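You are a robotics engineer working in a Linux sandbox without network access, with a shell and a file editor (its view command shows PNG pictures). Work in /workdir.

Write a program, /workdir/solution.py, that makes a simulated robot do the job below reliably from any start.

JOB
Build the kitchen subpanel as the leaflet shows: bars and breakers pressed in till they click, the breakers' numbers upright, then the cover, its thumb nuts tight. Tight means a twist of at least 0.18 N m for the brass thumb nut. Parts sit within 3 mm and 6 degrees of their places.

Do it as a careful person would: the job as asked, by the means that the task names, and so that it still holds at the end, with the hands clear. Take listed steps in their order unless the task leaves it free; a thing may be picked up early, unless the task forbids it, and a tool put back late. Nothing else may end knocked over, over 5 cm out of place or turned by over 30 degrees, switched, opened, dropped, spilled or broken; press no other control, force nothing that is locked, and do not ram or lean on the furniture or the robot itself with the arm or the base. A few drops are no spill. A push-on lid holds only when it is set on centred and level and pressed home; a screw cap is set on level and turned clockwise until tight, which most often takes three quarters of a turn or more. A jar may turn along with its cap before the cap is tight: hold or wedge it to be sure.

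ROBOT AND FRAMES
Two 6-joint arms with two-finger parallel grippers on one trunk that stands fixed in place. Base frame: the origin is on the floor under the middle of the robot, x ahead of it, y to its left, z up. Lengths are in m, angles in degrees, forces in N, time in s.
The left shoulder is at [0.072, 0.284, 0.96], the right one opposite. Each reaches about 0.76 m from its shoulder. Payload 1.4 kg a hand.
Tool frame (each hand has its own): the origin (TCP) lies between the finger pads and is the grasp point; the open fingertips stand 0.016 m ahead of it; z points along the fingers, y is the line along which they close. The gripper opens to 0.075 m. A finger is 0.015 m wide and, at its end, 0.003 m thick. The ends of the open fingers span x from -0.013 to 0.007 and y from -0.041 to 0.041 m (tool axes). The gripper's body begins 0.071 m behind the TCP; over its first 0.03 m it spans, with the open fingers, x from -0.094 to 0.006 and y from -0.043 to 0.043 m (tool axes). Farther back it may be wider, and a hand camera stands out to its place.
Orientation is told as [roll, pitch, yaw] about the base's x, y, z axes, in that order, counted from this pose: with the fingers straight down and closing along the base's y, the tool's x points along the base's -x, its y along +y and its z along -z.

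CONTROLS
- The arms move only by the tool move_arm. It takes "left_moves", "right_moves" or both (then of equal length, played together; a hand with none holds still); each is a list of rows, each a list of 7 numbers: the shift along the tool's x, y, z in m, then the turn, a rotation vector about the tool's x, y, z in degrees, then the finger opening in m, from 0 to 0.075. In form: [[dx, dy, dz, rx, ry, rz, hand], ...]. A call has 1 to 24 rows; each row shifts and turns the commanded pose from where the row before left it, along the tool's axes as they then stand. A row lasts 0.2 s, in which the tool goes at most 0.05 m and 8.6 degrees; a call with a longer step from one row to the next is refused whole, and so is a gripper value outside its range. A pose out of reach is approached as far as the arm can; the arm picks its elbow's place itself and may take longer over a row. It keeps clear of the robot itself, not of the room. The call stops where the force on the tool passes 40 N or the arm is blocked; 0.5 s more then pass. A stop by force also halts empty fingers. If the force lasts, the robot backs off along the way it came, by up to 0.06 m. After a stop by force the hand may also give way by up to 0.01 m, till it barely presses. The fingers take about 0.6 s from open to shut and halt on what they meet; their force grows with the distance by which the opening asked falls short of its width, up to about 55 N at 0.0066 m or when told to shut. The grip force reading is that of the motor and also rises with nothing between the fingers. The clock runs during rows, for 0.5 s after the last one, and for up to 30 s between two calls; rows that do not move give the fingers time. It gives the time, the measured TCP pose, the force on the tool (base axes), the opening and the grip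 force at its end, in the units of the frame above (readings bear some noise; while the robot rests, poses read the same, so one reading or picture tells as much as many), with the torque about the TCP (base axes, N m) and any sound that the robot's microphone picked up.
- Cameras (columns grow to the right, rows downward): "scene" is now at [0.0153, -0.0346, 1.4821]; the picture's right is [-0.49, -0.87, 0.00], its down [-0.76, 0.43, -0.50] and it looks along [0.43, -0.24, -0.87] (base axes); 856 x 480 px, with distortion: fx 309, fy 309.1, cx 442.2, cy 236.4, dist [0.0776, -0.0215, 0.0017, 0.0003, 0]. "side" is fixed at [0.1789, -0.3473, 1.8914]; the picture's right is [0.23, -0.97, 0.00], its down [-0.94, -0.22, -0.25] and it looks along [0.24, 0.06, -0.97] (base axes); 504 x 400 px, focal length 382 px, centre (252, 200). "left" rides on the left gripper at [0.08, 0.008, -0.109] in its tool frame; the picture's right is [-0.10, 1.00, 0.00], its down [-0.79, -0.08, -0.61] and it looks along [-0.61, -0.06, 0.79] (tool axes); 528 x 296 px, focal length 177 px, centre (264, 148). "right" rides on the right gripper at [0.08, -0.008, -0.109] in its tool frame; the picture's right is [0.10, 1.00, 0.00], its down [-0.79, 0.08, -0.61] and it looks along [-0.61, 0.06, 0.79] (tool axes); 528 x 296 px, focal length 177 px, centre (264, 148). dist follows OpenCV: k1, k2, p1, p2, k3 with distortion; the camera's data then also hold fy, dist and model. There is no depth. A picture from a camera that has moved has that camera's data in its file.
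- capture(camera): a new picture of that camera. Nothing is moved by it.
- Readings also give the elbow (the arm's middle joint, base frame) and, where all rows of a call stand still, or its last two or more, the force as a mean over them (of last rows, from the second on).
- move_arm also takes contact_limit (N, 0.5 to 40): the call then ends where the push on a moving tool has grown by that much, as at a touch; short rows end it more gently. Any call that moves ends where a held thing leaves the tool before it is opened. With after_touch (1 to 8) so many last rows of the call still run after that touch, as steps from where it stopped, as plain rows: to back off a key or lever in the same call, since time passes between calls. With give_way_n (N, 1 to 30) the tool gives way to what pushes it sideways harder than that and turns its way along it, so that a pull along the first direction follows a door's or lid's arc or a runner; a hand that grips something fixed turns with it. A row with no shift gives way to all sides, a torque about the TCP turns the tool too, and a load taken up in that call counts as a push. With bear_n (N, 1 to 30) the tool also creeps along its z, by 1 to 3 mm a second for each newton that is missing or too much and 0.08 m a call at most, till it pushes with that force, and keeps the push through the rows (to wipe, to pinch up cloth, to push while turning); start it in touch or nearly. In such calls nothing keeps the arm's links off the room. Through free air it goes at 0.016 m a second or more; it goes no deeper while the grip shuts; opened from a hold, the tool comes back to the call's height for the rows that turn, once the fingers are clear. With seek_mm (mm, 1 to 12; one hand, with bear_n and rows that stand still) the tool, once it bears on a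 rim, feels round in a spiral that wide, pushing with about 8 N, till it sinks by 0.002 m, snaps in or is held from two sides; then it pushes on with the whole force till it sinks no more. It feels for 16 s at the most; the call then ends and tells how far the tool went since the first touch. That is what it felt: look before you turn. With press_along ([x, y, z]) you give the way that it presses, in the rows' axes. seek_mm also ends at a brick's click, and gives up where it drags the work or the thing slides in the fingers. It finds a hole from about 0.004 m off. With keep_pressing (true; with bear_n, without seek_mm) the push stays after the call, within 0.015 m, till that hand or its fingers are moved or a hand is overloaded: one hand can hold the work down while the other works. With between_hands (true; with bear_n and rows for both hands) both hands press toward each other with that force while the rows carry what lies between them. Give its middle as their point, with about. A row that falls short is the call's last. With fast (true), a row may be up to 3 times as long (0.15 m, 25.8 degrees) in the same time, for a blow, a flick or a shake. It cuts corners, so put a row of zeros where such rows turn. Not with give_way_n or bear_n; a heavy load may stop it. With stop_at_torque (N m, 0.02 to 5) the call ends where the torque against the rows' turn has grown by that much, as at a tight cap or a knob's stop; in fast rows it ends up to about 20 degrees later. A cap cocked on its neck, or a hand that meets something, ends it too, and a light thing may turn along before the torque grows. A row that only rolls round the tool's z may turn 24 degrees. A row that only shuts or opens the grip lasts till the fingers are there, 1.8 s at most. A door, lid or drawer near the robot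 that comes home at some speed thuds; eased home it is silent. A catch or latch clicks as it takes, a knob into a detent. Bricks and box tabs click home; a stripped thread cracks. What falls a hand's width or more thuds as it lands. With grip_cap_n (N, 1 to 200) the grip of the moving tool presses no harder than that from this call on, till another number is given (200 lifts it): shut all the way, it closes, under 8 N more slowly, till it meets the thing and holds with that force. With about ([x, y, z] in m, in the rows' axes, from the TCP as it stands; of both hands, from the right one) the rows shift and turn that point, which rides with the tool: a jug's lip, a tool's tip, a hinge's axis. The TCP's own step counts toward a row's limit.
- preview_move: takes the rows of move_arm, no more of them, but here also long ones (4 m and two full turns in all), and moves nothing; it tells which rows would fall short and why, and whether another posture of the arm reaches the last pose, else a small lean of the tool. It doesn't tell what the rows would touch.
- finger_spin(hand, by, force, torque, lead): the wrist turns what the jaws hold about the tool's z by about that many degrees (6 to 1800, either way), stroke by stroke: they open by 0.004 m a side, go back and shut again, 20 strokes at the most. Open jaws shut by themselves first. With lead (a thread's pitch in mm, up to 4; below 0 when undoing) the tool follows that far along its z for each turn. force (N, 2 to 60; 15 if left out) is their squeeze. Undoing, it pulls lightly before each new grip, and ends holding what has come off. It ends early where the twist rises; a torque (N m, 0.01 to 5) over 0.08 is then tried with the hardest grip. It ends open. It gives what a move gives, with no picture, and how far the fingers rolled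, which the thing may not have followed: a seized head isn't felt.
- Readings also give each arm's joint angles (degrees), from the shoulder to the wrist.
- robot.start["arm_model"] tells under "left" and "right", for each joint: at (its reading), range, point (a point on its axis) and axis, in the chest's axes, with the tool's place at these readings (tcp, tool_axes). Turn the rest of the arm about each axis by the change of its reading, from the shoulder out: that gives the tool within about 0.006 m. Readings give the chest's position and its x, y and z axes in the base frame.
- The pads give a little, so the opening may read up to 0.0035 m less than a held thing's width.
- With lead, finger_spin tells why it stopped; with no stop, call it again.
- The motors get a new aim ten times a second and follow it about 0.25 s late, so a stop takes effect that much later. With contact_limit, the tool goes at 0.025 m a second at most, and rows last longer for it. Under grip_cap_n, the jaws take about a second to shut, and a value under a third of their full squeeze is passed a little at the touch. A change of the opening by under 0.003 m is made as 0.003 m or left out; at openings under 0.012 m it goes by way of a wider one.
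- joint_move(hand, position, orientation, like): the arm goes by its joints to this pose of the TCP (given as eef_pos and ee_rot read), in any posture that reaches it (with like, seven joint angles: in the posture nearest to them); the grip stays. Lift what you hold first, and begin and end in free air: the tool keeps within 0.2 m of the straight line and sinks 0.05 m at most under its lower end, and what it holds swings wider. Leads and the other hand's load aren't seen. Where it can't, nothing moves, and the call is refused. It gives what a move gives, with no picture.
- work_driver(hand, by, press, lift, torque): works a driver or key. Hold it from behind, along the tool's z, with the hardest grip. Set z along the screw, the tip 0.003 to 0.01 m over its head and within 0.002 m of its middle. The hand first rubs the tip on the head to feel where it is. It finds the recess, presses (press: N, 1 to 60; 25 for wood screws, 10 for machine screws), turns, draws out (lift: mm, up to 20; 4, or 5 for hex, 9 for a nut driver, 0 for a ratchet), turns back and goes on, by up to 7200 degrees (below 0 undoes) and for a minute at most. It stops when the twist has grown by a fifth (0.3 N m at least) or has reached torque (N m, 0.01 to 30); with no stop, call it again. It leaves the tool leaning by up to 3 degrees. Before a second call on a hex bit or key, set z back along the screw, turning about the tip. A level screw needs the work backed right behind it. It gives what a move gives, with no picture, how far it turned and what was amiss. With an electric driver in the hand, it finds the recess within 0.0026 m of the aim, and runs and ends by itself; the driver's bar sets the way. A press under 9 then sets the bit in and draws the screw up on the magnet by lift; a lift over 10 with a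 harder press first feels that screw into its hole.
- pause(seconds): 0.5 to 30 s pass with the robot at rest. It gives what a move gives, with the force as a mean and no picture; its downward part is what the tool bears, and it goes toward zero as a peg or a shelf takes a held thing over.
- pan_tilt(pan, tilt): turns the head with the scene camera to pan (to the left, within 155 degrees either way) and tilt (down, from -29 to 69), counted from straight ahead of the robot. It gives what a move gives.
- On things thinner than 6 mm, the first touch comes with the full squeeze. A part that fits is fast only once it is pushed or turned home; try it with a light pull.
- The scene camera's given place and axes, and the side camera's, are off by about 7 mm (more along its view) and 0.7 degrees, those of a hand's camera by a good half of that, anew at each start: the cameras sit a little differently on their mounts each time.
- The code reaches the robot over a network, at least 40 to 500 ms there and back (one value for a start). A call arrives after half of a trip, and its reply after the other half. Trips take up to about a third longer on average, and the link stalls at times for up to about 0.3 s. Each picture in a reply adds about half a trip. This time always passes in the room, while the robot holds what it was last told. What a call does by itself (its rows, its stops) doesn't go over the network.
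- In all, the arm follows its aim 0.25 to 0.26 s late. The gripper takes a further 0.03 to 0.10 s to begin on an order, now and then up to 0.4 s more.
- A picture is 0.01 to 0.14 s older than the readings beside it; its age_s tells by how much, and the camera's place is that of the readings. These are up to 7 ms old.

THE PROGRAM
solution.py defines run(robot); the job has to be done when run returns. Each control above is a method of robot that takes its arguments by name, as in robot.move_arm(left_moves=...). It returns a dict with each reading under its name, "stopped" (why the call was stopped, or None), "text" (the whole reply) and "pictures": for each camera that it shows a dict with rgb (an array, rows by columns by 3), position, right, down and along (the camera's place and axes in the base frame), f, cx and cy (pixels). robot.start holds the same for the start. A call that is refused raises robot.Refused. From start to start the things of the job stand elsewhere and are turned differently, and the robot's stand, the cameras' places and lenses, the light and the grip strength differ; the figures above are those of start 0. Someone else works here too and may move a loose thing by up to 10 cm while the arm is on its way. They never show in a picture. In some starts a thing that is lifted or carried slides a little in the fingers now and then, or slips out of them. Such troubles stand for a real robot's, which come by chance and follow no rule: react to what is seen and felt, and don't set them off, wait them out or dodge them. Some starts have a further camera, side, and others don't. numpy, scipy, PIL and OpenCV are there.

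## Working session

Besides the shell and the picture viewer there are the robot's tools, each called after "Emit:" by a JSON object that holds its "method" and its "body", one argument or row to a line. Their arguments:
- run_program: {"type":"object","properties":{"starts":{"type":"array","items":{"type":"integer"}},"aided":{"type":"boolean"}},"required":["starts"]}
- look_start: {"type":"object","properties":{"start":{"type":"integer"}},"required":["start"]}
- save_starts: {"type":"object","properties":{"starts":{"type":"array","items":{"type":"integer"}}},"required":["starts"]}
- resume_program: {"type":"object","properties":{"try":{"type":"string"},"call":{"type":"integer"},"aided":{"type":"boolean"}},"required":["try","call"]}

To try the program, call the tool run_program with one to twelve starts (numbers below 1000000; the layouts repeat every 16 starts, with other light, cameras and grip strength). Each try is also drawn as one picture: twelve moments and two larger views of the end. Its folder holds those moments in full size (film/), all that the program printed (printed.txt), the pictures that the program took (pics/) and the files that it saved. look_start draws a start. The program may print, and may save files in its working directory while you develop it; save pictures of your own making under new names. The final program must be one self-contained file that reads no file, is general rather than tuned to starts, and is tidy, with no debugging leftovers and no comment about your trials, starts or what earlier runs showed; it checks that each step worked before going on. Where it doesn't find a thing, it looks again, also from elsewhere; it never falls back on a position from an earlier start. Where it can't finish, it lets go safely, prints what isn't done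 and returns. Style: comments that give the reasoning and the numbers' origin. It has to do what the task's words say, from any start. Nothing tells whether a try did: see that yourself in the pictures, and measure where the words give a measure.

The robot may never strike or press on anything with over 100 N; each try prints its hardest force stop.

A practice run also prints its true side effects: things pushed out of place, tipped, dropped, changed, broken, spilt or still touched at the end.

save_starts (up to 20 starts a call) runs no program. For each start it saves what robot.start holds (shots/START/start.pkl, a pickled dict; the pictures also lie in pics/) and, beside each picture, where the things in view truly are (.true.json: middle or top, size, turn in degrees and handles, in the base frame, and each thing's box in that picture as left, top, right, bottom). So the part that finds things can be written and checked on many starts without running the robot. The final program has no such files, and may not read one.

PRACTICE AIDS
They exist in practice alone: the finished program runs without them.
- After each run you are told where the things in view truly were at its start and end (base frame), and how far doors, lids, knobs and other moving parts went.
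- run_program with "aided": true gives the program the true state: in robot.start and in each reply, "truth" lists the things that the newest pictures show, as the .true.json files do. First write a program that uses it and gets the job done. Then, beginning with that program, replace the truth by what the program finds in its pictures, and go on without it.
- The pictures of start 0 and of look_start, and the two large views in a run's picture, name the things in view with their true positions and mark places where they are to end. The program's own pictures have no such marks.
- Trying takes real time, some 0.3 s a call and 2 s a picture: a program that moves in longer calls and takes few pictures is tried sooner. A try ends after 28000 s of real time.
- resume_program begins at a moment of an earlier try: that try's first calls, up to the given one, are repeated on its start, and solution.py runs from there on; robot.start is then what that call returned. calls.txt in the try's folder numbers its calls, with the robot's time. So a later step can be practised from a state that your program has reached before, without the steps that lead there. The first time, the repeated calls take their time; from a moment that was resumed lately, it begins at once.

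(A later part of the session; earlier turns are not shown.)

```bash
cd /workdir; cat src/plan.py; cat sol_main.py; cat build.py
```

```text
from search import *


def lookout(T):
    """Where the tool waits before it goes to the grasp T: its camera high enough to see the thing's foot from 30 degrees up."""
    height = np.clip(BENCH + 0.095 - T[..., 2, 3] - T[..., 2, :3] @ (EYE - (0, 0, 0.03)), 0.025, 0.085)
    return pose(np.multiply.outer(height, (0, 0, 1))) @ back(T, 0.03)


def squint(tools, solids):
    """A cost for a poor view while a part is fitted: from under 45 degrees up, errors along the line of sight hardly show."""
    rise = np.arcsin(tools[:, 2, :3] @ (EYE - PAD) / np.linalg.norm(EYE - PAD))
    return (np.maximum(rad(45) - rise, 0) / rad(12)) ** 2 + 12 * blind(up(tools, 0.01), up(tools, 0.01), solids[1:])


def blind(views, tools, solids):
    """Whether something stands between the camera, with the tool at each of the views, and the pads' place at the tool poses."""
    sight = np.linspace(apply(views, EYE[None])[:, 0], apply(tools, PAD[None])[:, 0], 24, axis=1)[:, 1:-2]
    return clearance(sight, np.full(sight.shape[1], 0.003), solids, 0.001) < 0


def crowding(gap):
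    """A cost for little room: none from 5 mm on, and no go under 1 mm, the arm's usual error."""
    return np.where(gap > 0.001, 3 * np.maximum(1 - gap / 0.005, 0) ** 2, np.inf)


def room_at(kind, poses, solids):
    """The gap between the solids and a part at each of these poses, all of one way to rest."""
    points = kind.footprint(kind.rest(poses[0]))
    return clearance(apply(poses, points), np.zeros(len(points)), solids[1:])


def stops_for(cell, thing, without=(), avoid=()):
    """Poses on the bench in which a thing may be put down, well apart and near enough to an arm, and a toll for each.

    avoid: points, each with the distance to keep from it."""
    kind, solids = thing.kind, cell.solids(thing, *without)
    grid = lattice((BENCH_FRONT + 0.06, -0.56, 0.012), (0.1, 0.44, 0.012), 0.012)[::2]
    P = apply(cell.box, grid)
    hulls = [([(np.min([b[0] for b in blocks], 0), np.max([b[1] for b in blocks], 0))], T) for blocks, T in solids[1:]]
    room = clearance(P[:, None], np.zeros(1), hulls, 0.2) - np.sort(kind.size)[1] / 2
    reach = np.min([np.linalg.norm(P[:, :2] - base[:2], axis=1) for base in BASE.values()], 0)
    score = np.where((room > 0.004) & (reach < 0.56), np.minimum(room, 0.07) - 0.02 * np.abs(grid[:, 1]), -np.inf)
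    for point, radius in avoid:
        score[np.linalg.norm(P - point, axis=1) < radius] = -np.inf
    spots = foremost(pose(P * (1, 1, 0) + (0, 0, BENCH)), score, 18, 0.06).reshape(-1, 1, 4, 4)
    stops = [(spots @ pose(R=rot(2, rad(np.arange(0, 360, 30)))) @ T).reshape(-1, 4, 4) for T in kind.rests]
    gaps = np.concatenate([room_at(kind, poses, solids) if len(poses) else [] for poses in stops])
    tolls = 0.6 * (1 - gaps / 0.03) + np.repeat(kind.fees, len(stops[0]))
    return np.concatenate(stops)[gaps > 0.007], tolls[gaps > 0.007]


def tightness(arms, tools, widths, solids):
    """For each arm, the cost of the little room that it has at these grasps and on its way from them."""
    openings = np.minimum(widths + 0.008, 0.075)
    gap = np.minimum(hand_gap(tools, openings, solids[1:]), hand_gap(lookout(tools), openings, solids) - 0.004)
    gap = np.minimum(gap, hand_gap(tools, openings, solids[:1]) + 0.002)
    # Shut on the thing, the fingers must not pinch a neighbour that stands in line with it.
    gap = np.minimum(gap, hand_gap(tools, widths - 0.006, solids[1:]) + 0.003)
    return [crowding(np.minimum(gap, clearance(link_balls(arm, arm.solve(tools)[0]), np.full(5, 0.04), solids)))
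            + 0.2 * strain(*arm.solve(lookout(tools))) + 3 * blind(lookout(tools), tools, solids[1:]) for arm in arms]


def plan(cell, thing, goals, fees, entry=None, without=()):
    """The cheapest way to bring a thing to one of the goal poses, with stops on the bench to take it anew.

    Returns the cost and the steps, each (arm, grasp number, pose to take it at, pose to leave it at)."""
    kind, solids = thing.kind, cell.solids(thing, *without)
    stops, tolls = stops_for(cell, thing, without)
    starts = thing.T @ kind.turns
    poses, first, last = np.concatenate([starts, stops, goals]), len(starts), len(starts) + len(stops)
    usable = kind.clear[kind.rest(poses)]
    usable[:first] = True
    if entry is not None:
        usable[last:] = kind.final
    cost, (p, g) = np.full((2,) + usable.shape, np.inf, np.float32), np.nonzero(usable)
    for a, arm in enumerate(cell.arms):
        tools = poses[p] @ kind.tools[g]
        cost[a, p, g] = strain(*arm.solve(tools)) + (kind.risks + thing.mishaps)[g] / 2 + 0.3 * (1 + tools[:, 2, 2])
        if entry is not None:
            fit = p >= last
            cost[a, p[fit], g[fit]] += strain(*arm.solve(entry @ tools[fit]), 0.5) / 2

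    def check(p):
        """Adds what takes long to work out, and so is worked out only for poses that a plan wants."""
        g = np.nonzero(np.isfinite(cost[:, p]).any(0))[0]
        if len(g):
            tools = poses[p] @ kind.tools[g]
            cost[:, p, g] += tightness(cell.arms, tools, kind.widths[g], solids)
            if entry is not None and p >= last:
                cost[:, p, g] += squint(tools, solids)

    checked = set()
    while True:
        # What it costs from each pose on, by going back from the goals; each pick costs 1.5.
        togo = [np.r_[np.full(last, np.inf), fees].astype(np.float32)]
        for _ in range(4):
            held = (cost + togo[-1][:, None]).min(1, keepdims=True)
            togo.append(np.r_[((cost + held).min((0, 2)) + 1.5)[:last] + np.r_[np.zeros(first), tolls], fees].astype(np.float32))
        p, steps = togo[-1][:first].argmin(), []
        total, wanted = togo[-1][p], {p}
        if not np.isfinite(total):
            return total, None
        while p < last:
            ahead = cost + togo[-2 - len(steps)][:, None]
            a, g = np.unravel_index((cost[:, p] + ahead.min(1)).argmin(), cost[:, p].shape)
            order = np.argsort(ahead[a, :, g])[:6]
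            steps.append((cell.arms[a], g, poses[p], poses[order[0]]))
            p = order[0]
            wanted |= {p} if p in checked else set(order)
        if wanted <= checked:
            return total, steps
        for p in (wanted | set(range(first)) | set(range(last, len(poses))[:24])) - checked:
            check(p)
            checked.add(p)


def detour(cell, arm, goal):
    """Postures by way of which the held thing gets to the joint angles goal over a side wall of the box, not over its front.

    The bench ends 0.15 m before the box, so what falls on the front wall tumbles to the floor."""
    start, middle, balls = arm.joints(), apply(inv(cell.grasp), cell.held.kind.middle), cell.balls(arm)
    a, b = (apply(inv(cell.box) @ arm.place(joints), middle) for joints in (start, goal))
    if (a[0] < -0.1) == (b[0] < -0.1) or abs(a[1] + (b[1] - a[1]) * (-0.1 - a[0]) / (b[0] - a[0])) > 0.19:
        return []
    for y in sorted((0.215, -0.215), key=lambda y: abs(y - a[1]) + abs(y - b[1])):
        vias = []
        for share, x in zip((0.3, 0.7), (-0.165, -0.02)[::1 if a[0] < b[0] else -1]):
            place, joints = apply(cell.box, (x, y, 0)), start + share * (goal - start)
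            joints[0] = np.arctan2(*(place - BASE[arm.hand])[1::-1])
            tools = pose(place - apply(arm.place(joints), middle) + np.outer(np.arange(0.04, 0.2, 0.01), (0, 0, 1))) @ arm.place(joints)
            joints, spare = arm.solve(tools)
            vias += list(joints[(strain(joints, spare) < 2) & (clearance(apply(tools, balls[:, :3]), balls[:, 3], cell.solids()) > 0.025)][:1])
        if len(vias) == 2:
            return vias
    return []


def drag_hand(cell, points, solids):
    """The cost, the arm, the poses of its shut gripper and the point of that which best follow these points on top of a thing."""
    yaws, leans, rolls = rad(np.mgrid[-45:46:15, 0:71:7, -110:111:22].reshape(3, -1))
    options = []
    for arm in cell.arms:
        R = rot(2, np.arctan2(*(points.mean(0) - BASE[arm.hand])[1::-1]) + yaws) @ rot(1, -leans) @ rot(2, rolls) @ DOWN
        low = FINGERS[((R @ FINGERS[:, :3].T)[:, 2] - FINGERS[:, 3]).argmin(1)]
        tips = low[:, :3] - low[:, 3:4] * R[:, 2]
        tools = pose(points[:, None] - (R @ tips[..., None])[..., 0], R)
        cost = strain(*arm.solve(tools)).max(0) + strain(*arm.solve(lookout(tools[0]))) / 4 + leans / 2 + 200 * np.maximum(0.014 - tips[:, 2], 0)
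        for some in np.array_split(np.argsort(cost)[:min(np.isfinite(cost).sum(), 240)], 6):
            if len(some):
                costs = cost[some] + crowding(hand_gap(up(tools[:, some], 0.005).reshape(-1, 4, 4), 0.0, solids).reshape(-1, len(some)).min(0))
                k = some[costs.argmin()]
                options.append((costs.min(), arm, tools[:, k], tips[k]))
                if costs.min() <= cost[some[-1]]:
                    break
    return min(options, key=lambda option: option[0], default=(np.inf,))


def pulls(kind, T, solids):
    """What straight pulls with a fingertip on top can do to a part that rests at T: (pose after, start, end) for each.

    The part follows the finger like a trailer. How fast it swings round was measured on a breaker."""
    rest = kind.rests[kind.rest(T)]
    half, middle = np.abs(rest[:3, :3]) @ kind.size / 2, apply(rest, kind.middle)
    flat, starts = np.array([(0, 0, 0), (1, 0, 0), (-1, 0, 0), (0, 1, 0), (0, -1, 0)]) * 0.0055, []
    lo, hi = np.sort(apply(rest, [b[:2] for b in kind.blocks]), 1).transpose(1, 0, 2)
    for spot in (middle + half * 0.7 * np.mgrid[-1:2, -1:2, 0:1].reshape(3, -1).T) * (1, 1, 0):
        tops = [(hi[:, 2] * ((lo <= p) & (p <= hi))[:, :2].all(1)).max() for p in spot + flat]
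        if np.ptp(tops) < 0.001 < tops[0]:
            starts.append(apply(T @ inv(rest), spot + (0, 0, tops[0])))
    angles = rad(np.arange(0, 360, 30))
    steps = np.tile(0.015 * np.c_[np.cos(angles), np.sin(angles), 0 * angles], (len(starts), 1))
    starts = np.repeat(np.reshape(starts, (-1, 3)), len(angles), 0)
    poses, ends, found = np.tile(T, (len(starts), 1, 1)), starts, []
    least = min(room_at(kind, T[None], solids)[0] - 0.0005, 0.005)
    for k in range(12):
        if len(poses):
            lever = (ends - apply(poses, kind.centre[None])[:, 0]) * (1, 1, 0)
            turn = np.cross(lever, steps)[:, 2] / (1.2 * half[:2] @ half[:2] + (lever ** 2).sum(1))
            poses, ends = pose(ends + steps, rot(2, turn)) @ pose(-ends) @ poses, ends + steps
            free = (room_at(kind, poses, solids) > least) & (apply(inv(solids[0][1]), ends)[:, 0] > BENCH_FRONT + 0.05)
            poses, starts, ends, steps = poses[free], starts[free], ends[free], steps[free]
            # A pull of one step would be lost in the arm's give.
            found += zip(poses, starts, ends) if k else []
    return found


def effort(cell, thing, T, solids):
    """The cost of the easiest grasp on a thing that rests at T."""
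    kind = thing.kind
    g = kind.clear[kind.rest(T)]
    tools = (T @ kind.turns[::len(kind.turns) // 8 + 1, None] @ kind.tools[g]).reshape(-1, 4, 4)
    widths, risks = (np.resize(v[g], len(tools)) for v in (kind.widths, kind.risks + thing.mishaps))
    costs = np.array([strain(*arm.solve(tools)) + risks for arm in cell.arms])
    some = np.nonzero(costs.min(0) < 4)[0]
    return (costs[:, some] + tightness(cell.arms, tools[some], widths[some], solids)).min() if len(some) else np.inf


def plan_pull(cell, thing, without=()):
    """The cost of up to three pulls that bring a thing to where it is easy to take, and the first of them."""
    kind, solids, rng = thing.kind, cell.solids(thing, *without), np.random.default_rng(int(cell.arm.reply["t"]))

    def hand_cost(T, start, end):
        return drag_hand(cell, np.linspace(start, end, 3), solids)[0]

    parents, seen = [(0.0, thing.T, None)], set()
    for _ in range(3):
        children = []
        for cost, T, first in parents:
            children += [(cost + 1 + 6 * np.linalg.norm(pull[2] - pull[1]), first or pull, pull) for pull in pulls(kind, T, solids)]
        fresh, best = [], (np.inf, None)
        for cost, first, pull in sorted(children, key=lambda child: child[0]):
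            key = tuple((pull[0][:2] / (0.4, 0.4, 0.4, 0.02)).round().ravel())
            if key not in seen and cost < best[0] - 0.5 and len(fresh) < 500:
                seen.add(key), fresh.append((cost, first, pull))
                # The swing is uncertain by some ten degrees.
                middle = apply(pull[0], kind.middle)
                for turn in (0, -0.2, 0.2):
                    if cost < best[0]:
                        cost += effort(cell, thing, pose(middle, rot(2, turn)) @ pose(-middle) @ pull[0], solids) / 2
                if cost < best[0]:
                    best = min(best, (cost + hand_cost(*pull) / 2, first), key=lambda option: option[0])
        if best[1] is not None:
            return best
        parents = [(cost + hand_cost(*pull) / 2, pull[0], first) for cost, first, pull in (fresh[k] for k in rng.permutation(len(fresh))[:16])]
        parents = [parent for parent in parents if np.isfinite(parent[0])]
    return np.inf, None


def seat(x, y, z):
    return pose(np.array([x, y, z]) / 1000)


def blade(k):
    return seat(0, (4.5 - k) * PITCH, TRAY_FLOOR)


# The leaflet's steps 2 to 8: each part and its seat in the box's frame. Blades count from the left.
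LEAFLET = ([("ground bar", seat(*POCKETS[0][:2], POCKET_FLOOR))] + [("neutral bar", seat(x, y, POCKET_FLOOR)) for x, y, _ in POCKETS[1:]]
           + [("green breaker", blade(3.5))] + [("red breaker", blade(k)) for k in (0, 5, 6)]
           + [("blue breaker", blade(k)) for k in (1, 7, 9)] + [("white breaker", blade(k)) for k in (2, 8)]
           + [("cover", seat(0, 0, RIM))] + [("thumb nut", seat(x, y, RIM + 2)) for x, y in STUDS])


# A breaker's dark body looks this much farther from the robot than it is.
LOOKS_FARTHER = 0.0012
# A nut drops down its stud till it is six turns of 1 mm from the cover.
THREAD, TURNS = 0.0056, 6


def neighbours(cell, S, width):
    """The sides (1 left, -1 right) on which a breaker of this width has a fitted one next to its seat."""
    offsets = [(inv(S) @ t.T)[1, 3] for t in cell.things if t.home and "breaker" in t.name]
    return [np.sign(y) for y in offsets if abs(y) < width / 2 + 0.03]


def rolled(S, side, depth, roll, gap=0.0):
    """A breaker rolled towards one side: its low edge so deep under that neighbour's top, its face so far from it."""
    edge = pose((0, side * 0.0123, 0))
    return S @ pose((0, side * (0.0008 - gap - depth * np.tan(rad(roll))), NOSE / 1000 - depth)) @ edge @ pose(R=rot(0, -side * rad(roll))) @ inv(edge)


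def goals_for(cell, name, S):
    """The poses in which a part may be let go over its seat S, a fee for each, and the move back to where it comes from."""
    kind = KINDS[name]
    if "bar" in name:
        # Beyond the upright hand's reach a bar goes in tilted on its near edge; under 31 degrees it falls onto its foot.
        tilts, edge = np.arange(0, 25, 4), pose((-0.007, 0, 0))
        poses = S @ pose(np.outer(tilts > 0, (-0.001, 0, 0))) @ edge @ pose(R=rot(1, -rad(tilts))) @ inv(edge)
        return (poses[:, None] @ kind.turns).reshape(-1, 4, 4), np.repeat((tilts / 12) ** 2, 2), pose((0, 0, 0.012))
    if "breaker" in name:
        sides, goal = neighbours(cell, S, kind.size[1]), up(S, 0.014)
        return goal[None], np.zeros(1), (rolled(S, sides[0], -0.012, 7) if len(sides) == 2 else up(S, 0.05)) @ inv(goal)
    return up(S, 0.002 if name == "cover" else THREAD) @ kind.turns, np.zeros(len(kind.turns)), pose((0, 0, 0.025))
import sys,os,pickle,traceback
os.environ['OPENBLAS_NUM_THREADS']='1'
sys.path[:0]=['/workdir/src','/workdir']
from work import *
from tap import Tap
import json
def run(robot):
    cv2.setNumThreads(1)
    cfg=json.load(open('/workdir/cfg.json'))
    D.robot=robot=Tap(robot);robot.limit=cfg.get('minutes',999)*60
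    try:
        if robot.start['t']>0: C=restore(robot,*cfg['resume'])
        else:
            C=Cell(robot);begin(C)
            note('missing',[t.name for t in C.things if t.T is None])
        bad=0;todo=list(cfg['seats'])
        for _ in range(24):
            left=[k for k in todo if any(np.allclose(S,C.box@LEAFLET[k][1]) for _,S in open_seats(C))]
            if not left or left[0]==12 and bad: break
            k=left[0];name,S=LEAFLET[k]
            if not install(C,name,C.box@S):
                note(k,name,'FAILED',loud=True);bad+=1;todo.remove(k)
                if C.held: stand_down(C)
                if bad>=cfg.get('stop',1) or k==12: break
        stand_down(C);note('end',bad,'latched',C.robot.latched,loud=True)
    except TimeoutError: note('TIME',loud=True)
    except Exception: note(traceback.format_exc()[-600:],loud=True)
    save(C,'end')
"""Builds the single-file solution from src/."""
import re,sys
ORDER='kin cam shapes edges hand parts arm room grips colours cell search plan work'.split()
out=[open('src/head.txt').read().rstrip()]
for m in ORDER:
    L=[l for l in open(f'src/{m}.py').read().split('\n') if not l.endswith('#dev') and not re.match(r'from (%s) import \*'%'|'.join(ORDER),l)]
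    out.append('\n'.join(L).strip('\n'))
s=out[0]+'\n'+'\n\n\n'.join(out[1:])+'\n'
open(sys.argv[1] if len(sys.argv)>1 else 'solution.py','w').write(s);compile(s,'s','exec');print(len(s.split('\n')),'lines')
```

```bash
cd /workdir; cat src/arm.py src/room.py
```

```text
from parts import *

# Joint 1 has this much slack between motor and link.
SLACK = rad([0.15, 0, 0, 0, 0, 0])
# The joints' stiffness (N m a radian), from pressing on the bench, and how far each may jump when it breaks loose.
STIFFNESS, JUMP = np.array([85, 80, 80, 11.5, 11.5, 11]), rad([0.08, 0.3, 0.3, 0.1, 0.1, 0.1])
SUBSETS = np.indices((2,) * 6).reshape(6, -1).T.astype(bool)


def friction(q):
    """How far friction holds each joint behind its command. That of joints 2 and 4 grows with the weight they bear."""
    fore, hand = q[1] + q[2], q[1] + q[2] + q[3]
    load = 0.98 * np.sin(q[1]) + 0.54 * np.cos(fore) + 0.13 * np.sin(fore) - 0.19 * np.sin(hand)
    return rad([0.16, 0.12 + 0.5 * abs(load), 0.38, 0.17 + 0.3 * abs(np.sin(hand)), 0.35, 0.3])


class Setback(Exception):
    """A step did not go as meant; what is held has to be put down, and the bench looked at anew."""


class Stopped(Setback):
    """The robot ended a move early."""


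class Listener:
    """The robot, with a count of the latches that hold: each snaps as it takes and pops as it lets go."""

    def __init__(self, robot):
        self.robot, self.start, self.latched = robot, robot.start, 0

    def __getattr__(self, control):
        def call(**arguments):
            reply = getattr(self.robot, control)(**arguments)
            self.latched += str(reply.get("heard")).count("snap") - str(reply.get("heard")).count("pop")
            return reply
        return call


class Arm:
    """One arm: turns its readings into true poses, and true poses into rows of move_arm."""

    def __init__(self, robot, hand):
        self.robot, self.hand, self.mount = robot, hand, mount(hand)
        # Unknown and learnt from pictures: six joint offsets and the shift of the arm's base.
        self.bias, self.doubt = np.zeros(9), np.diag(np.r_[rad([2.0] * 6), [0.015] * 3] ** 2)
        self.fix, self.play = np.eye(4), np.zeros(6)
        self.load = 0.0  # the opening at which the fingers hold something
        self.wound = np.zeros(6)  # what the command has been moved on by without the tool following
        self.read = self.aim = reading(robot.start, hand)
        self.take(robot.start)
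        self.opening = min(self.width, 0.075)

    def take(self, reply):
        read = reading(reply, self.hand)
        self.play = np.clip(self.play + read - self.read, -SLACK, SLACK)
        self.read, self.reply, self.width = read, reply, reply[self.hand + "_gripper_width"]
        self.force = np.array(reply.get(self.hand + "_mean force", reply[self.hand + "_ft_force"]))

    def joints(self):
        return self.read - self.play + self.bias[:6]

    def place(self, joints):
        return self.fix @ pose(self.bias[6:]) @ forward(self.hand, joints)

    def tool(self):
        return self.place(self.joints())

    def solve(self, T):
        return inverse(self.hand, inv(self.fix @ pose(self.bias[6:])) @ T)

    def picture(self):
        cam = Camera(self.robot, self.hand)
        cam.T = self.tool() @ self.mount
        hide_gripper(cam, self.mount, self.width)
        return cam

    def learn(self, eye, spread):
        """Kalman update of the bias from a camera pose that a picture of the box gave."""
        def expected(bias):
            return pose(bias[6:]) @ forward(self.hand, self.read - self.play + bias[:6]) @ self.mount

        def gap(A, B):
            return np.r_[(inv(A) @ B)[:3, 3], logm(A[:3, :3].T @ B[:3, :3])]

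        T = expected(self.bias)
        J = np.array([gap(T, expected(self.bias + 1e-5 * e)) / 1e-5 for e in np.eye(9)]).T
        # What constant offsets don't explain: about 1 mm and 0.2 degrees.
        S = J @ self.doubt @ J.T + spread + np.diag(np.r_[[0.001] * 3, rad([0.2] * 3)] ** 2)
        K = self.doubt @ J.T @ np.linalg.inv(S)
        self.bias, self.doubt = self.bias + K @ gap(T, eye), self.doubt - K @ S @ K.T

    def believe(self, eye):
        """Takes a camera pose seen in a picture as the truth for the moves close by."""
        fix = eye @ inv(self.tool() @ self.mount) @ self.fix
        # Rebuilt from its angles, since rounding errors would grow from picture to picture.
        self.fix = pose(fix[:3, 3], expm(logm(fix[:3, :3])))

    def rows(self, joints, shift, turn):
        """How many rows of this shift (m) and turn (degrees) each step between the joint angles takes."""
        T = forward(self.hand, joints)
        D = inv(T[:-1]) @ T[1:]
        return np.maximum(np.linalg.norm(D[:, :3, 3], axis=1) / shift, np.linalg.norm(logm(D[:, :3, :3]), axis=1) / rad(turn))

    def follow(self, joints, speed=0.2, touch=False, bend=0.0, turning=37, **options):
        """Runs through true joint angles at this speed (m/s) and turning (degrees/s) at most.

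        With touch, the way may end against something."""
        way = np.array([self.joints()] + list(joints))
        fine = np.concatenate([way[:1]] + [np.linspace(a, b, 25)[1:] for a, b in zip(way, way[1:])])
        # Near full stretch a short step of the tool is a long one of the elbow, which then overshoots.
        elbow = np.abs(np.diff(fine[:, 2])) / rad(5 if touch else 9)
        rows = np.r_[0, np.cumsum(np.maximum(self.rows(fine, 0.2 * speed, 0.2 * turning), elbow) + 1e-9)]
        marks = np.linspace(0, rows[-1], int(rows[-1]) + 2)
        way = np.stack([np.interp(marks, rows, column) for column in fine.T], 1)
        # Each moving joint is led by its friction and slack; one that is to stay keeps its command, if that is in bounds.
        lead, aims, band = np.zeros(6), [self.aim], friction(self.read)
        for k in range(1, len(way)):
            step = way[min(k + 1, len(way) - 1)] - way[k - 1]
            lead = np.where(np.abs(step) > rad(0.06), np.sign(step), lead)
            stay = self.read + np.clip(self.aim - self.read, -band, band) + way[k] - way[0]
            aims.append(bend + np.where(lead == 0, stay, way[k] - self.bias[:6] + lead * (friction(way[k]) + SLACK)))
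        self.drive(aims, lead, touch, **options)
        self.wound = np.zeros(6)

    def drive(self, aims, lead, touch=False, **options):
        """Runs the aims, and then works out where the command stands: it drifts by about 0.3 mm per root of mm moved."""
        before = self.read
        self.command(aims, **options)
        band, moved = friction(self.read), self.read - before
        # In free air each joint is inside its friction band, and one that has moved as it was led is near the edge.
        lag = np.clip(aims[-1] - self.read, -band, band)
        lag += 0.6 * (moved * lead > rad(0.12)) * (lead * band - lag)
        self.aim = aims[-1] if touch else self.read + lag
        self.wound = self.wound + aims[-1] - self.aim

    def command(self, aims, shift=0.048, **options):
        """Sends joint aims as rows, split to stay within this shift and within what move_arm takes (0.05 m, 8.6 degrees)."""
        pieces = self.rows(np.array(aims), shift, 8.3).astype(int) + 1
        T = forward(self.hand, np.concatenate([aims[:1]] + [np.linspace(a, b, n + 1)[1:] for a, b, n in zip(aims, aims[1:], pieces)]))
        self.send([[*D[:3, 3], *np.degrees(logm(D[:3, :3])), self.opening] for D in inv(T[:-1]) @ T[1:]], **options)

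    def send(self, moves, **options):
        for k in range(0, len(moves), 24):
            self.take(self.robot.move_arm(**{self.hand + "_moves": np.array(moves[k:k + 24], float).tolist()}, **options))
            stop = self.reply["stopped"] or next((key for key in self.reply if "out of reach" in key), None)
            if stop:
                self.aim = self.read
                raise Stopped(stop)
            if self.width < self.load - 0.004:
                raise Setback("the fingers lost their hold")

    def line(self, *poses, speed=0.1, touch=False, bend=0.0):
        """Moves the tool along straight lines through true poses."""
        steps, start = [], self.tool()
        for T in poses:
            shift, turn = T[:3, 3] - start[:3, 3], logm(start[:3, :3].T @ T[:3, :3])
            n = int(max(np.linalg.norm(shift) / 0.01, np.linalg.norm(turn) / rad(4))) + 1
            steps += [pose(start[:3, 3] + shift * k / n, start[:3, :3] @ expm(turn * k / n)) for k in range(1, n + 1)]
            start = T
        self.follow(self.solve(np.array(steps))[0], speed, touch, bend)

    def nudge(self, J, want):
        """One short move by want, to which the joints add J per radian. Returns what it was expected to bring.

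        Turning a joint round takes its command through the friction band, and that way adds drift. So of all subsets
        of the joints the one with the least expected miss moves."""
        band, shifts, best = friction(self.read), jacobian(self.hand, self.read)[:3], (np.inf,)
        for subset in SUBSETS[1:]:
            A = J * subset
            step = np.linalg.solve(A.T @ A + 1e-4 * np.eye(6), A.T @ want)
            lead = np.sign(step) * subset
            extra = subset * (lead * (band + SLACK) - self.play - self.aim + self.read)
            cost = ((J @ step - want) ** 2).sum() + 2e-4 * min(np.linalg.norm(shifts @ (step + extra)), 0.02)
            cost += ((0.2 * J * extra) ** 2 + (A * JUMP) ** 2).sum()
            if cost < best[0]:
                best = cost, step, extra, lead
        self.drive(np.linspace(self.aim, self.aim + best[1] + best[2], 3), best[3])
        return J @ best[1]

    def settle(self, T, within, about, height=0.25, turn=0.04, tries=4):
        """Short moves till a point of the tool is where it would be at T. Returns the miss that is left.

        Joint 2 has by far the most friction, so a miss along its arc counts only by the factor height, a turn by turn."""
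        J, weights = jacobian(self.hand, self.joints(), about), np.diag([1, 1, height, turn, turn, turn])
        weights[:2, 2] = -J[:2, 1] / J[2, 1]
        if tries and np.linalg.norm(weights @ offset(self.tool(), T, about)) > 0.008:
            self.line(T)
        miss = weights @ offset(self.tool(), T, about)
        for _ in range(tries):
            if np.linalg.norm(miss) < within:
                break
            before, expected = miss, self.nudge(weights @ J, miss)
            miss = weights @ offset(self.tool(), T, about)
            if (before - miss) @ expected > 0.35 * expected @ expected:
                self.wound = np.zeros(6)
            elif (np.abs(self.wound) > 2 * friction(self.read) + rad(0.3)).any():
                # More than friction holds the arm back: it touches something.
                self.aim = self.aim + self.wound
                self.relax()
                break
        return np.linalg.norm(miss)

    def over(self, T, height, about):
        """The pose from which joint 2 alone lowers a point of the tool by this height to where it is at T."""
        joints = self.solve(T)[0]
        joints[1] += height / jacobian(self.hand, joints, about)[2, 1]
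        return self.place(joints)

    def bend(self, force, about):
        """How far the command has to lie beyond the joints for a point of the tool to bear with this force."""
        return np.asarray(force, float) @ jacobian(self.hand, self.joints(), about)[:3] / STIFFNESS

    def lower(self, T, about):
        """Sinks by joint 2 alone till a point of the tool is as low as at T, or bears on something. Returns the readings due.

        It isn't known how much of its friction band the command has yet to cross, so no step is longer than the way left."""
        lever, band, arm_moves = jacobian(self.hand, self.joints(), about)[2, 1], friction(self.read)[1], False
        for _ in range(5):
            left, aim = offset(self.tool(), T, about)[2] / lever, self.aim.copy()
            if left < rad(0.1):
                break
            aim[1] += left
            self.command([self.aim, aim, aim], 0.006)
            share = 1 - offset(self.tool(), T, about)[2] / lever / left
            stuck, arm_moves = arm_moves and share < 0.4, arm_moves or share * left > rad(0.15)
            if arm_moves:
                aim[1] = self.read[1] + band if share > 0.6 else max(aim[1], self.read[1] + band)
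            self.aim = aim
            if stuck or aim[1] > self.read[1] + 3 * band:
                break
        return self.read + np.eye(6)[1] * offset(self.tool(), T, about)[2] / lever

    def push(self, forces, about, joints, speed=0.05):
        """Sets the command off from these joint readings so that a point of the tool bears with each of the forces in turn."""
        aims = list(joints + self.bend(np.atleast_2d(forces), about) + friction(joints) * np.eye(6)[1])
        self.command([self.aim] + aims + aims[-1:] * 2, 0.2 * speed)
        self.aim = aims[-1]

    def relax(self):
        """Takes the command back to where the tool is, so that it doesn't spring when it comes free."""
        band = friction(self.read) / 2
        self.drive([self.aim, self.read + np.clip(self.aim - self.read, -band, band)], np.zeros(6), True)
        self.wound = np.zeros(6)

    def grip(self, opening, **options):
        self.opening, self.load = float(np.clip(opening, 0, 0.075)), 0.0
        self.send([[0] * 6 + [self.opening]], **options)
from arm import *

BENCH = 0.73
# What stands round the box on the bench, as keep-out volumes in the box's frame: the shelf with its leaflets and posts,
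# the bottle, the tap, the cartons.
FURNISHINGS = [block("bench", (200, 450), 950, (88, 450)), block("bench", (200, 250), (-265, -220), (0, 90)),
               block("bench", (200, 250), (355, 400), (0, 90)), block("bench", (-80, -40), (-520, -480), (0, 74)),
               block("bench", (-100, 20), (-700, -580), (0, 20)), block("bench", (-70, 160), (-670, -610), (0, 175)),
               block("bench", (-170, 85), (465, 530), (0, 28))]
BENCH_FRONT = -0.245
# The robot's own platform and mast, in the base frame.
TRUNK = [block("bench", (-200, 165), 430, (0, 950)), block("bench", (-100, 50), 50, (950, 1600))]
BOX_SOLID = frame("steel", 100, 150, (0, RIM), 3) + [block("steel", 80, 135, (0, 27.5))] + [
    b for x, y in STUDS for b in (block("steel", (x - 15, x + 15), (y - 15, y + 15), (RIM - 2, RIM)), disc("tin", x, y, 3, (RIM, STUD_TIP)))]


def gripper_balls():
    """Balls that fill the shut gripper: x, y, z, radius (tool frame), and the share of the opening by which each moves."""
    balls = []
    for z in np.array([14.6, 11, 7, 1, -7, -16, -27, -40, -53]) / 1000:
        x1, thick = (np.interp(-z, -FINGER[:, 0], FINGER[:, k]) for k in (2, 3))
        # What a finger touches things with is its convex hull, whose back edge runs straight from tip to root.
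        x0, r = np.interp(-z, (-0.016, 0.052), (-0.006, -0.092)), thick / 2
        for side in (-1, 1):
            xs = np.linspace(x0 + 1.4 * r, x1 - r, int((x1 - x0 - thick) / max(0.009, 1.7 * r)) + 2)
            balls += [(x, side * r, z, r, side / 2) for x in xs]
            balls += [(x0 + 0.004, side * y, z, 0.0025, side / 2) for y in (0.0025, thick - 0.0025) if r > 0.004]
    # The body, its motor, the wrist and the camera on its stick, each with 3 mm to spare: they are placed less exactly.
    balls += [(x, y, -0.086, 0.019, 0) for x in (-0.079, -0.056, -0.032, -0.009) for y in (-0.028, 0, 0.028)]
    balls += [(x, y, z, 0.007, 0) for x in (-0.091, 0.003) for y in (-0.041, 0.041) for z in (-0.074, -0.098)]
    balls += [(-CRANK, 0, -0.125, 0.04, 0), (-CRANK, 0, -HAND, 0.043, 0), (0.08, 0, -0.112, 0.025, 0),
              (0.048, 0, -0.12, 0.018, 0), (0.015, 0, -0.12, 0.018, 0)]
    return np.array(balls)


GRIPPER = gripper_balls()


def hand_balls(opening):
    """The gripper's balls (x, y, z, radius) at this opening, or at each of several."""
    return GRIPPER[:, :4] + np.multiply.outer(opening, GRIPPER[:, 4:] * (0, 1, 0, 0))


def hand_gap(T, opening, solids):
    """The least gap between the gripper and the solids, for each of the tool poses."""
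    return clearance(apply(T, hand_balls(opening)[..., :3]), GRIPPER[:, 3], solids)


def up(T, height):
    return pose((0, 0, height)) @ T


def back(T, distance):
    return T @ pose((0, 0, -distance))


def lattice(low, high, step):
    """Points that fill a block, its faces included, at most a step apart."""
    return np.stack(np.meshgrid(*[np.linspace(a, b, int((b - a) / step) + 2) for a, b in zip(low, high)]), -1).reshape(-1, 3)


def clearance(P, radii, solids, most=0.03):
    """Per row of P (rows, balls, 3): the least gap between its balls and the solids, given as (blocks, pose)."""
    flat, r = P.reshape(-1, 3).astype(np.float32), np.tile(radii.astype(np.float32), len(P))
    gap = np.full(len(flat), most, np.float32)
    x, y, z = (np.ascontiguousarray(flat[:, k]) for k in range(3))
    sole, wide = z - r - most, radii.max() + most
    for blocks, T in solids:
        lo, hi = np.array([b[0] for b in blocks]), np.array([b[1] for b in blocks])
        mid, half = apply(T, (lo.min(0) + hi.max(0)) / 2), np.abs(T[:3, :3]) @ (hi.max(0) - lo.min(0)) / 2
        near = np.nonzero((sole < mid[2] + half[2]) & (np.abs(y - np.float32(mid[1])) < half[1] + wide))[0]
        near = near[np.abs(x[near] - mid[0]) < half[0] + r[near] + most]
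        if len(near):
            Q = apply(inv(T), flat[near]).T.astype(np.float32)
            least = gap[near] + r[near]
            for a, b in zip(lo.astype(np.float32), hi.astype(np.float32)):
                d = np.maximum(a[:, None] - Q, Q - b[:, None])
                least = np.minimum(least, np.sqrt((np.maximum(d, 0) ** 2).sum(0)) + np.minimum(d.max(0), 0))
            gap[near] = least - r[near]
    return gap.reshape(P.shape[:2]).min(1)


def link_balls(arm, joints):
    """Centres of balls of 0.04 m round the forearm and the wrist's first link."""
    frames = chain(arm.hand, joints)
    elbow, knuckle, wrist = (frames[k][..., :3, 3] + arm.bias[6:] for k in (2, 3, 4))
    return np.stack([elbow, (elbow + knuckle) / 2, (elbow + 3 * knuckle) / 4, knuckle, (knuckle + wrist) / 2], -2)


def strain(joints, spare, care=1.0):
    """A cost for postures near a joint's end or at full stretch; infinite where the arm can't work with that much care."""
    margin = np.minimum(joints - LOW, HIGH - joints).min(-1)
    cost = np.maximum(1 - margin / rad(15), 0) ** 2 + 2 * np.maximum(1 - spare / 0.045, 0) ** 2 + 8 * np.maximum(1 - spare / 0.016, 0) ** 2
    return np.where((margin > care * rad(4)) & (spare > care * 0.005) & (np.abs(joints[..., 0]) < rad(80)), cost, np.inf)


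def route(arm, start, goal, solids, balls):
    """Joint waypoints from the start to the goal that keep the balls (tool frame) and the links clear, or None."""
    def survey_way(way):
        """Along joint angles: the gaps, and how far the balls have gone."""
        P = apply(arm.place(way), balls[:, :3])
        gap = np.minimum(clearance(P, balls[:, 3], solids), clearance(link_balls(arm, way), np.full(5, 0.04), solids))
        return gap, np.r_[0, np.cumsum(np.linalg.norm(np.diff(P, axis=0), axis=2).max(1))]

    def toll(gap, wanted, least):
        """25 mm of room are wanted, since the arm trails its command; near its ends a way may be as tight as they are."""
        return 200 * np.maximum(np.minimum(wanted, 0.025) - gap, 0) + 2000 * np.maximum(min(least, 0.008) - 0.001 - gap, 0)

    def exits(q):
        """Straight ways out from a posture, each with its least cost: up, towards the arm's base, and back along the fingers."""
        T, inward, lengths = arm.place(q), -np.array([np.cos(q[0]), np.sin(q[0]), 0]), np.arange(0, 0.26, 0.0125)
        found = [(0.0, 0.0, [q])]
        for way in (np.array([0, 0, 1]), inward + (0, 0, 1), inward + (0, 0, 0.2), -T[:3, 2]):
            poses = pose(np.outer(lengths, way / np.linalg.norm(way))) @ T
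            # The way is drawn in where it is beyond the reach, and the hand tilts where the wrist ends.
            for _ in range(3):
                poses = pose(np.outer(np.maximum(np.minimum(0.02, lengths / 4) - arm.solve(poses)[1], 0), inward)) @ poses
            joints = np.clip(arm.solve(poses)[0], np.minimum(LOW + rad(4), q), np.maximum(HIGH - rad(4), q))
            gap, gone = survey_way(joints)
            tolls = np.maximum.accumulate(toll(gap, gap[0] + 0.2 * gone, gap[0]))
            found += [(5 * gone[k] + tolls[k], 5 * gone[k], list(joints[:k + 1:2])) for k in (2, 4, 6, 10, 14, 20)]
        return found

    outs, ins, best = exits(start), exits(goal), (np.inf, None)
    pairs = [(max(a[0] + b[1], a[1] + b[0]), a[1] + b[1], a[2] + b[2][::-1]) for a in outs for b in ins]
    for least, length, marks in sorted(pairs, key=lambda pair: pair[0])[:200]:
        if least >= best[0] - 0.1:
            break
        gap, gone = survey_way(np.concatenate([np.linspace(p, q, int(np.abs(q - p).max() / 0.03) + 2) for p, q in zip(marks, marks[1:])]))
        cost = length + toll(gap, np.minimum(gap[0] + 0.2 * gone, gap[-1] + 0.2 * (gone[-1] - gone)), min(gap[0], gap[-1])).max()
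        if cost < best[0] and gap.min() > min(gap[0], gap[-1], 0) - 0.003:
            best = cost, marks[1:]
    return best[1]
```

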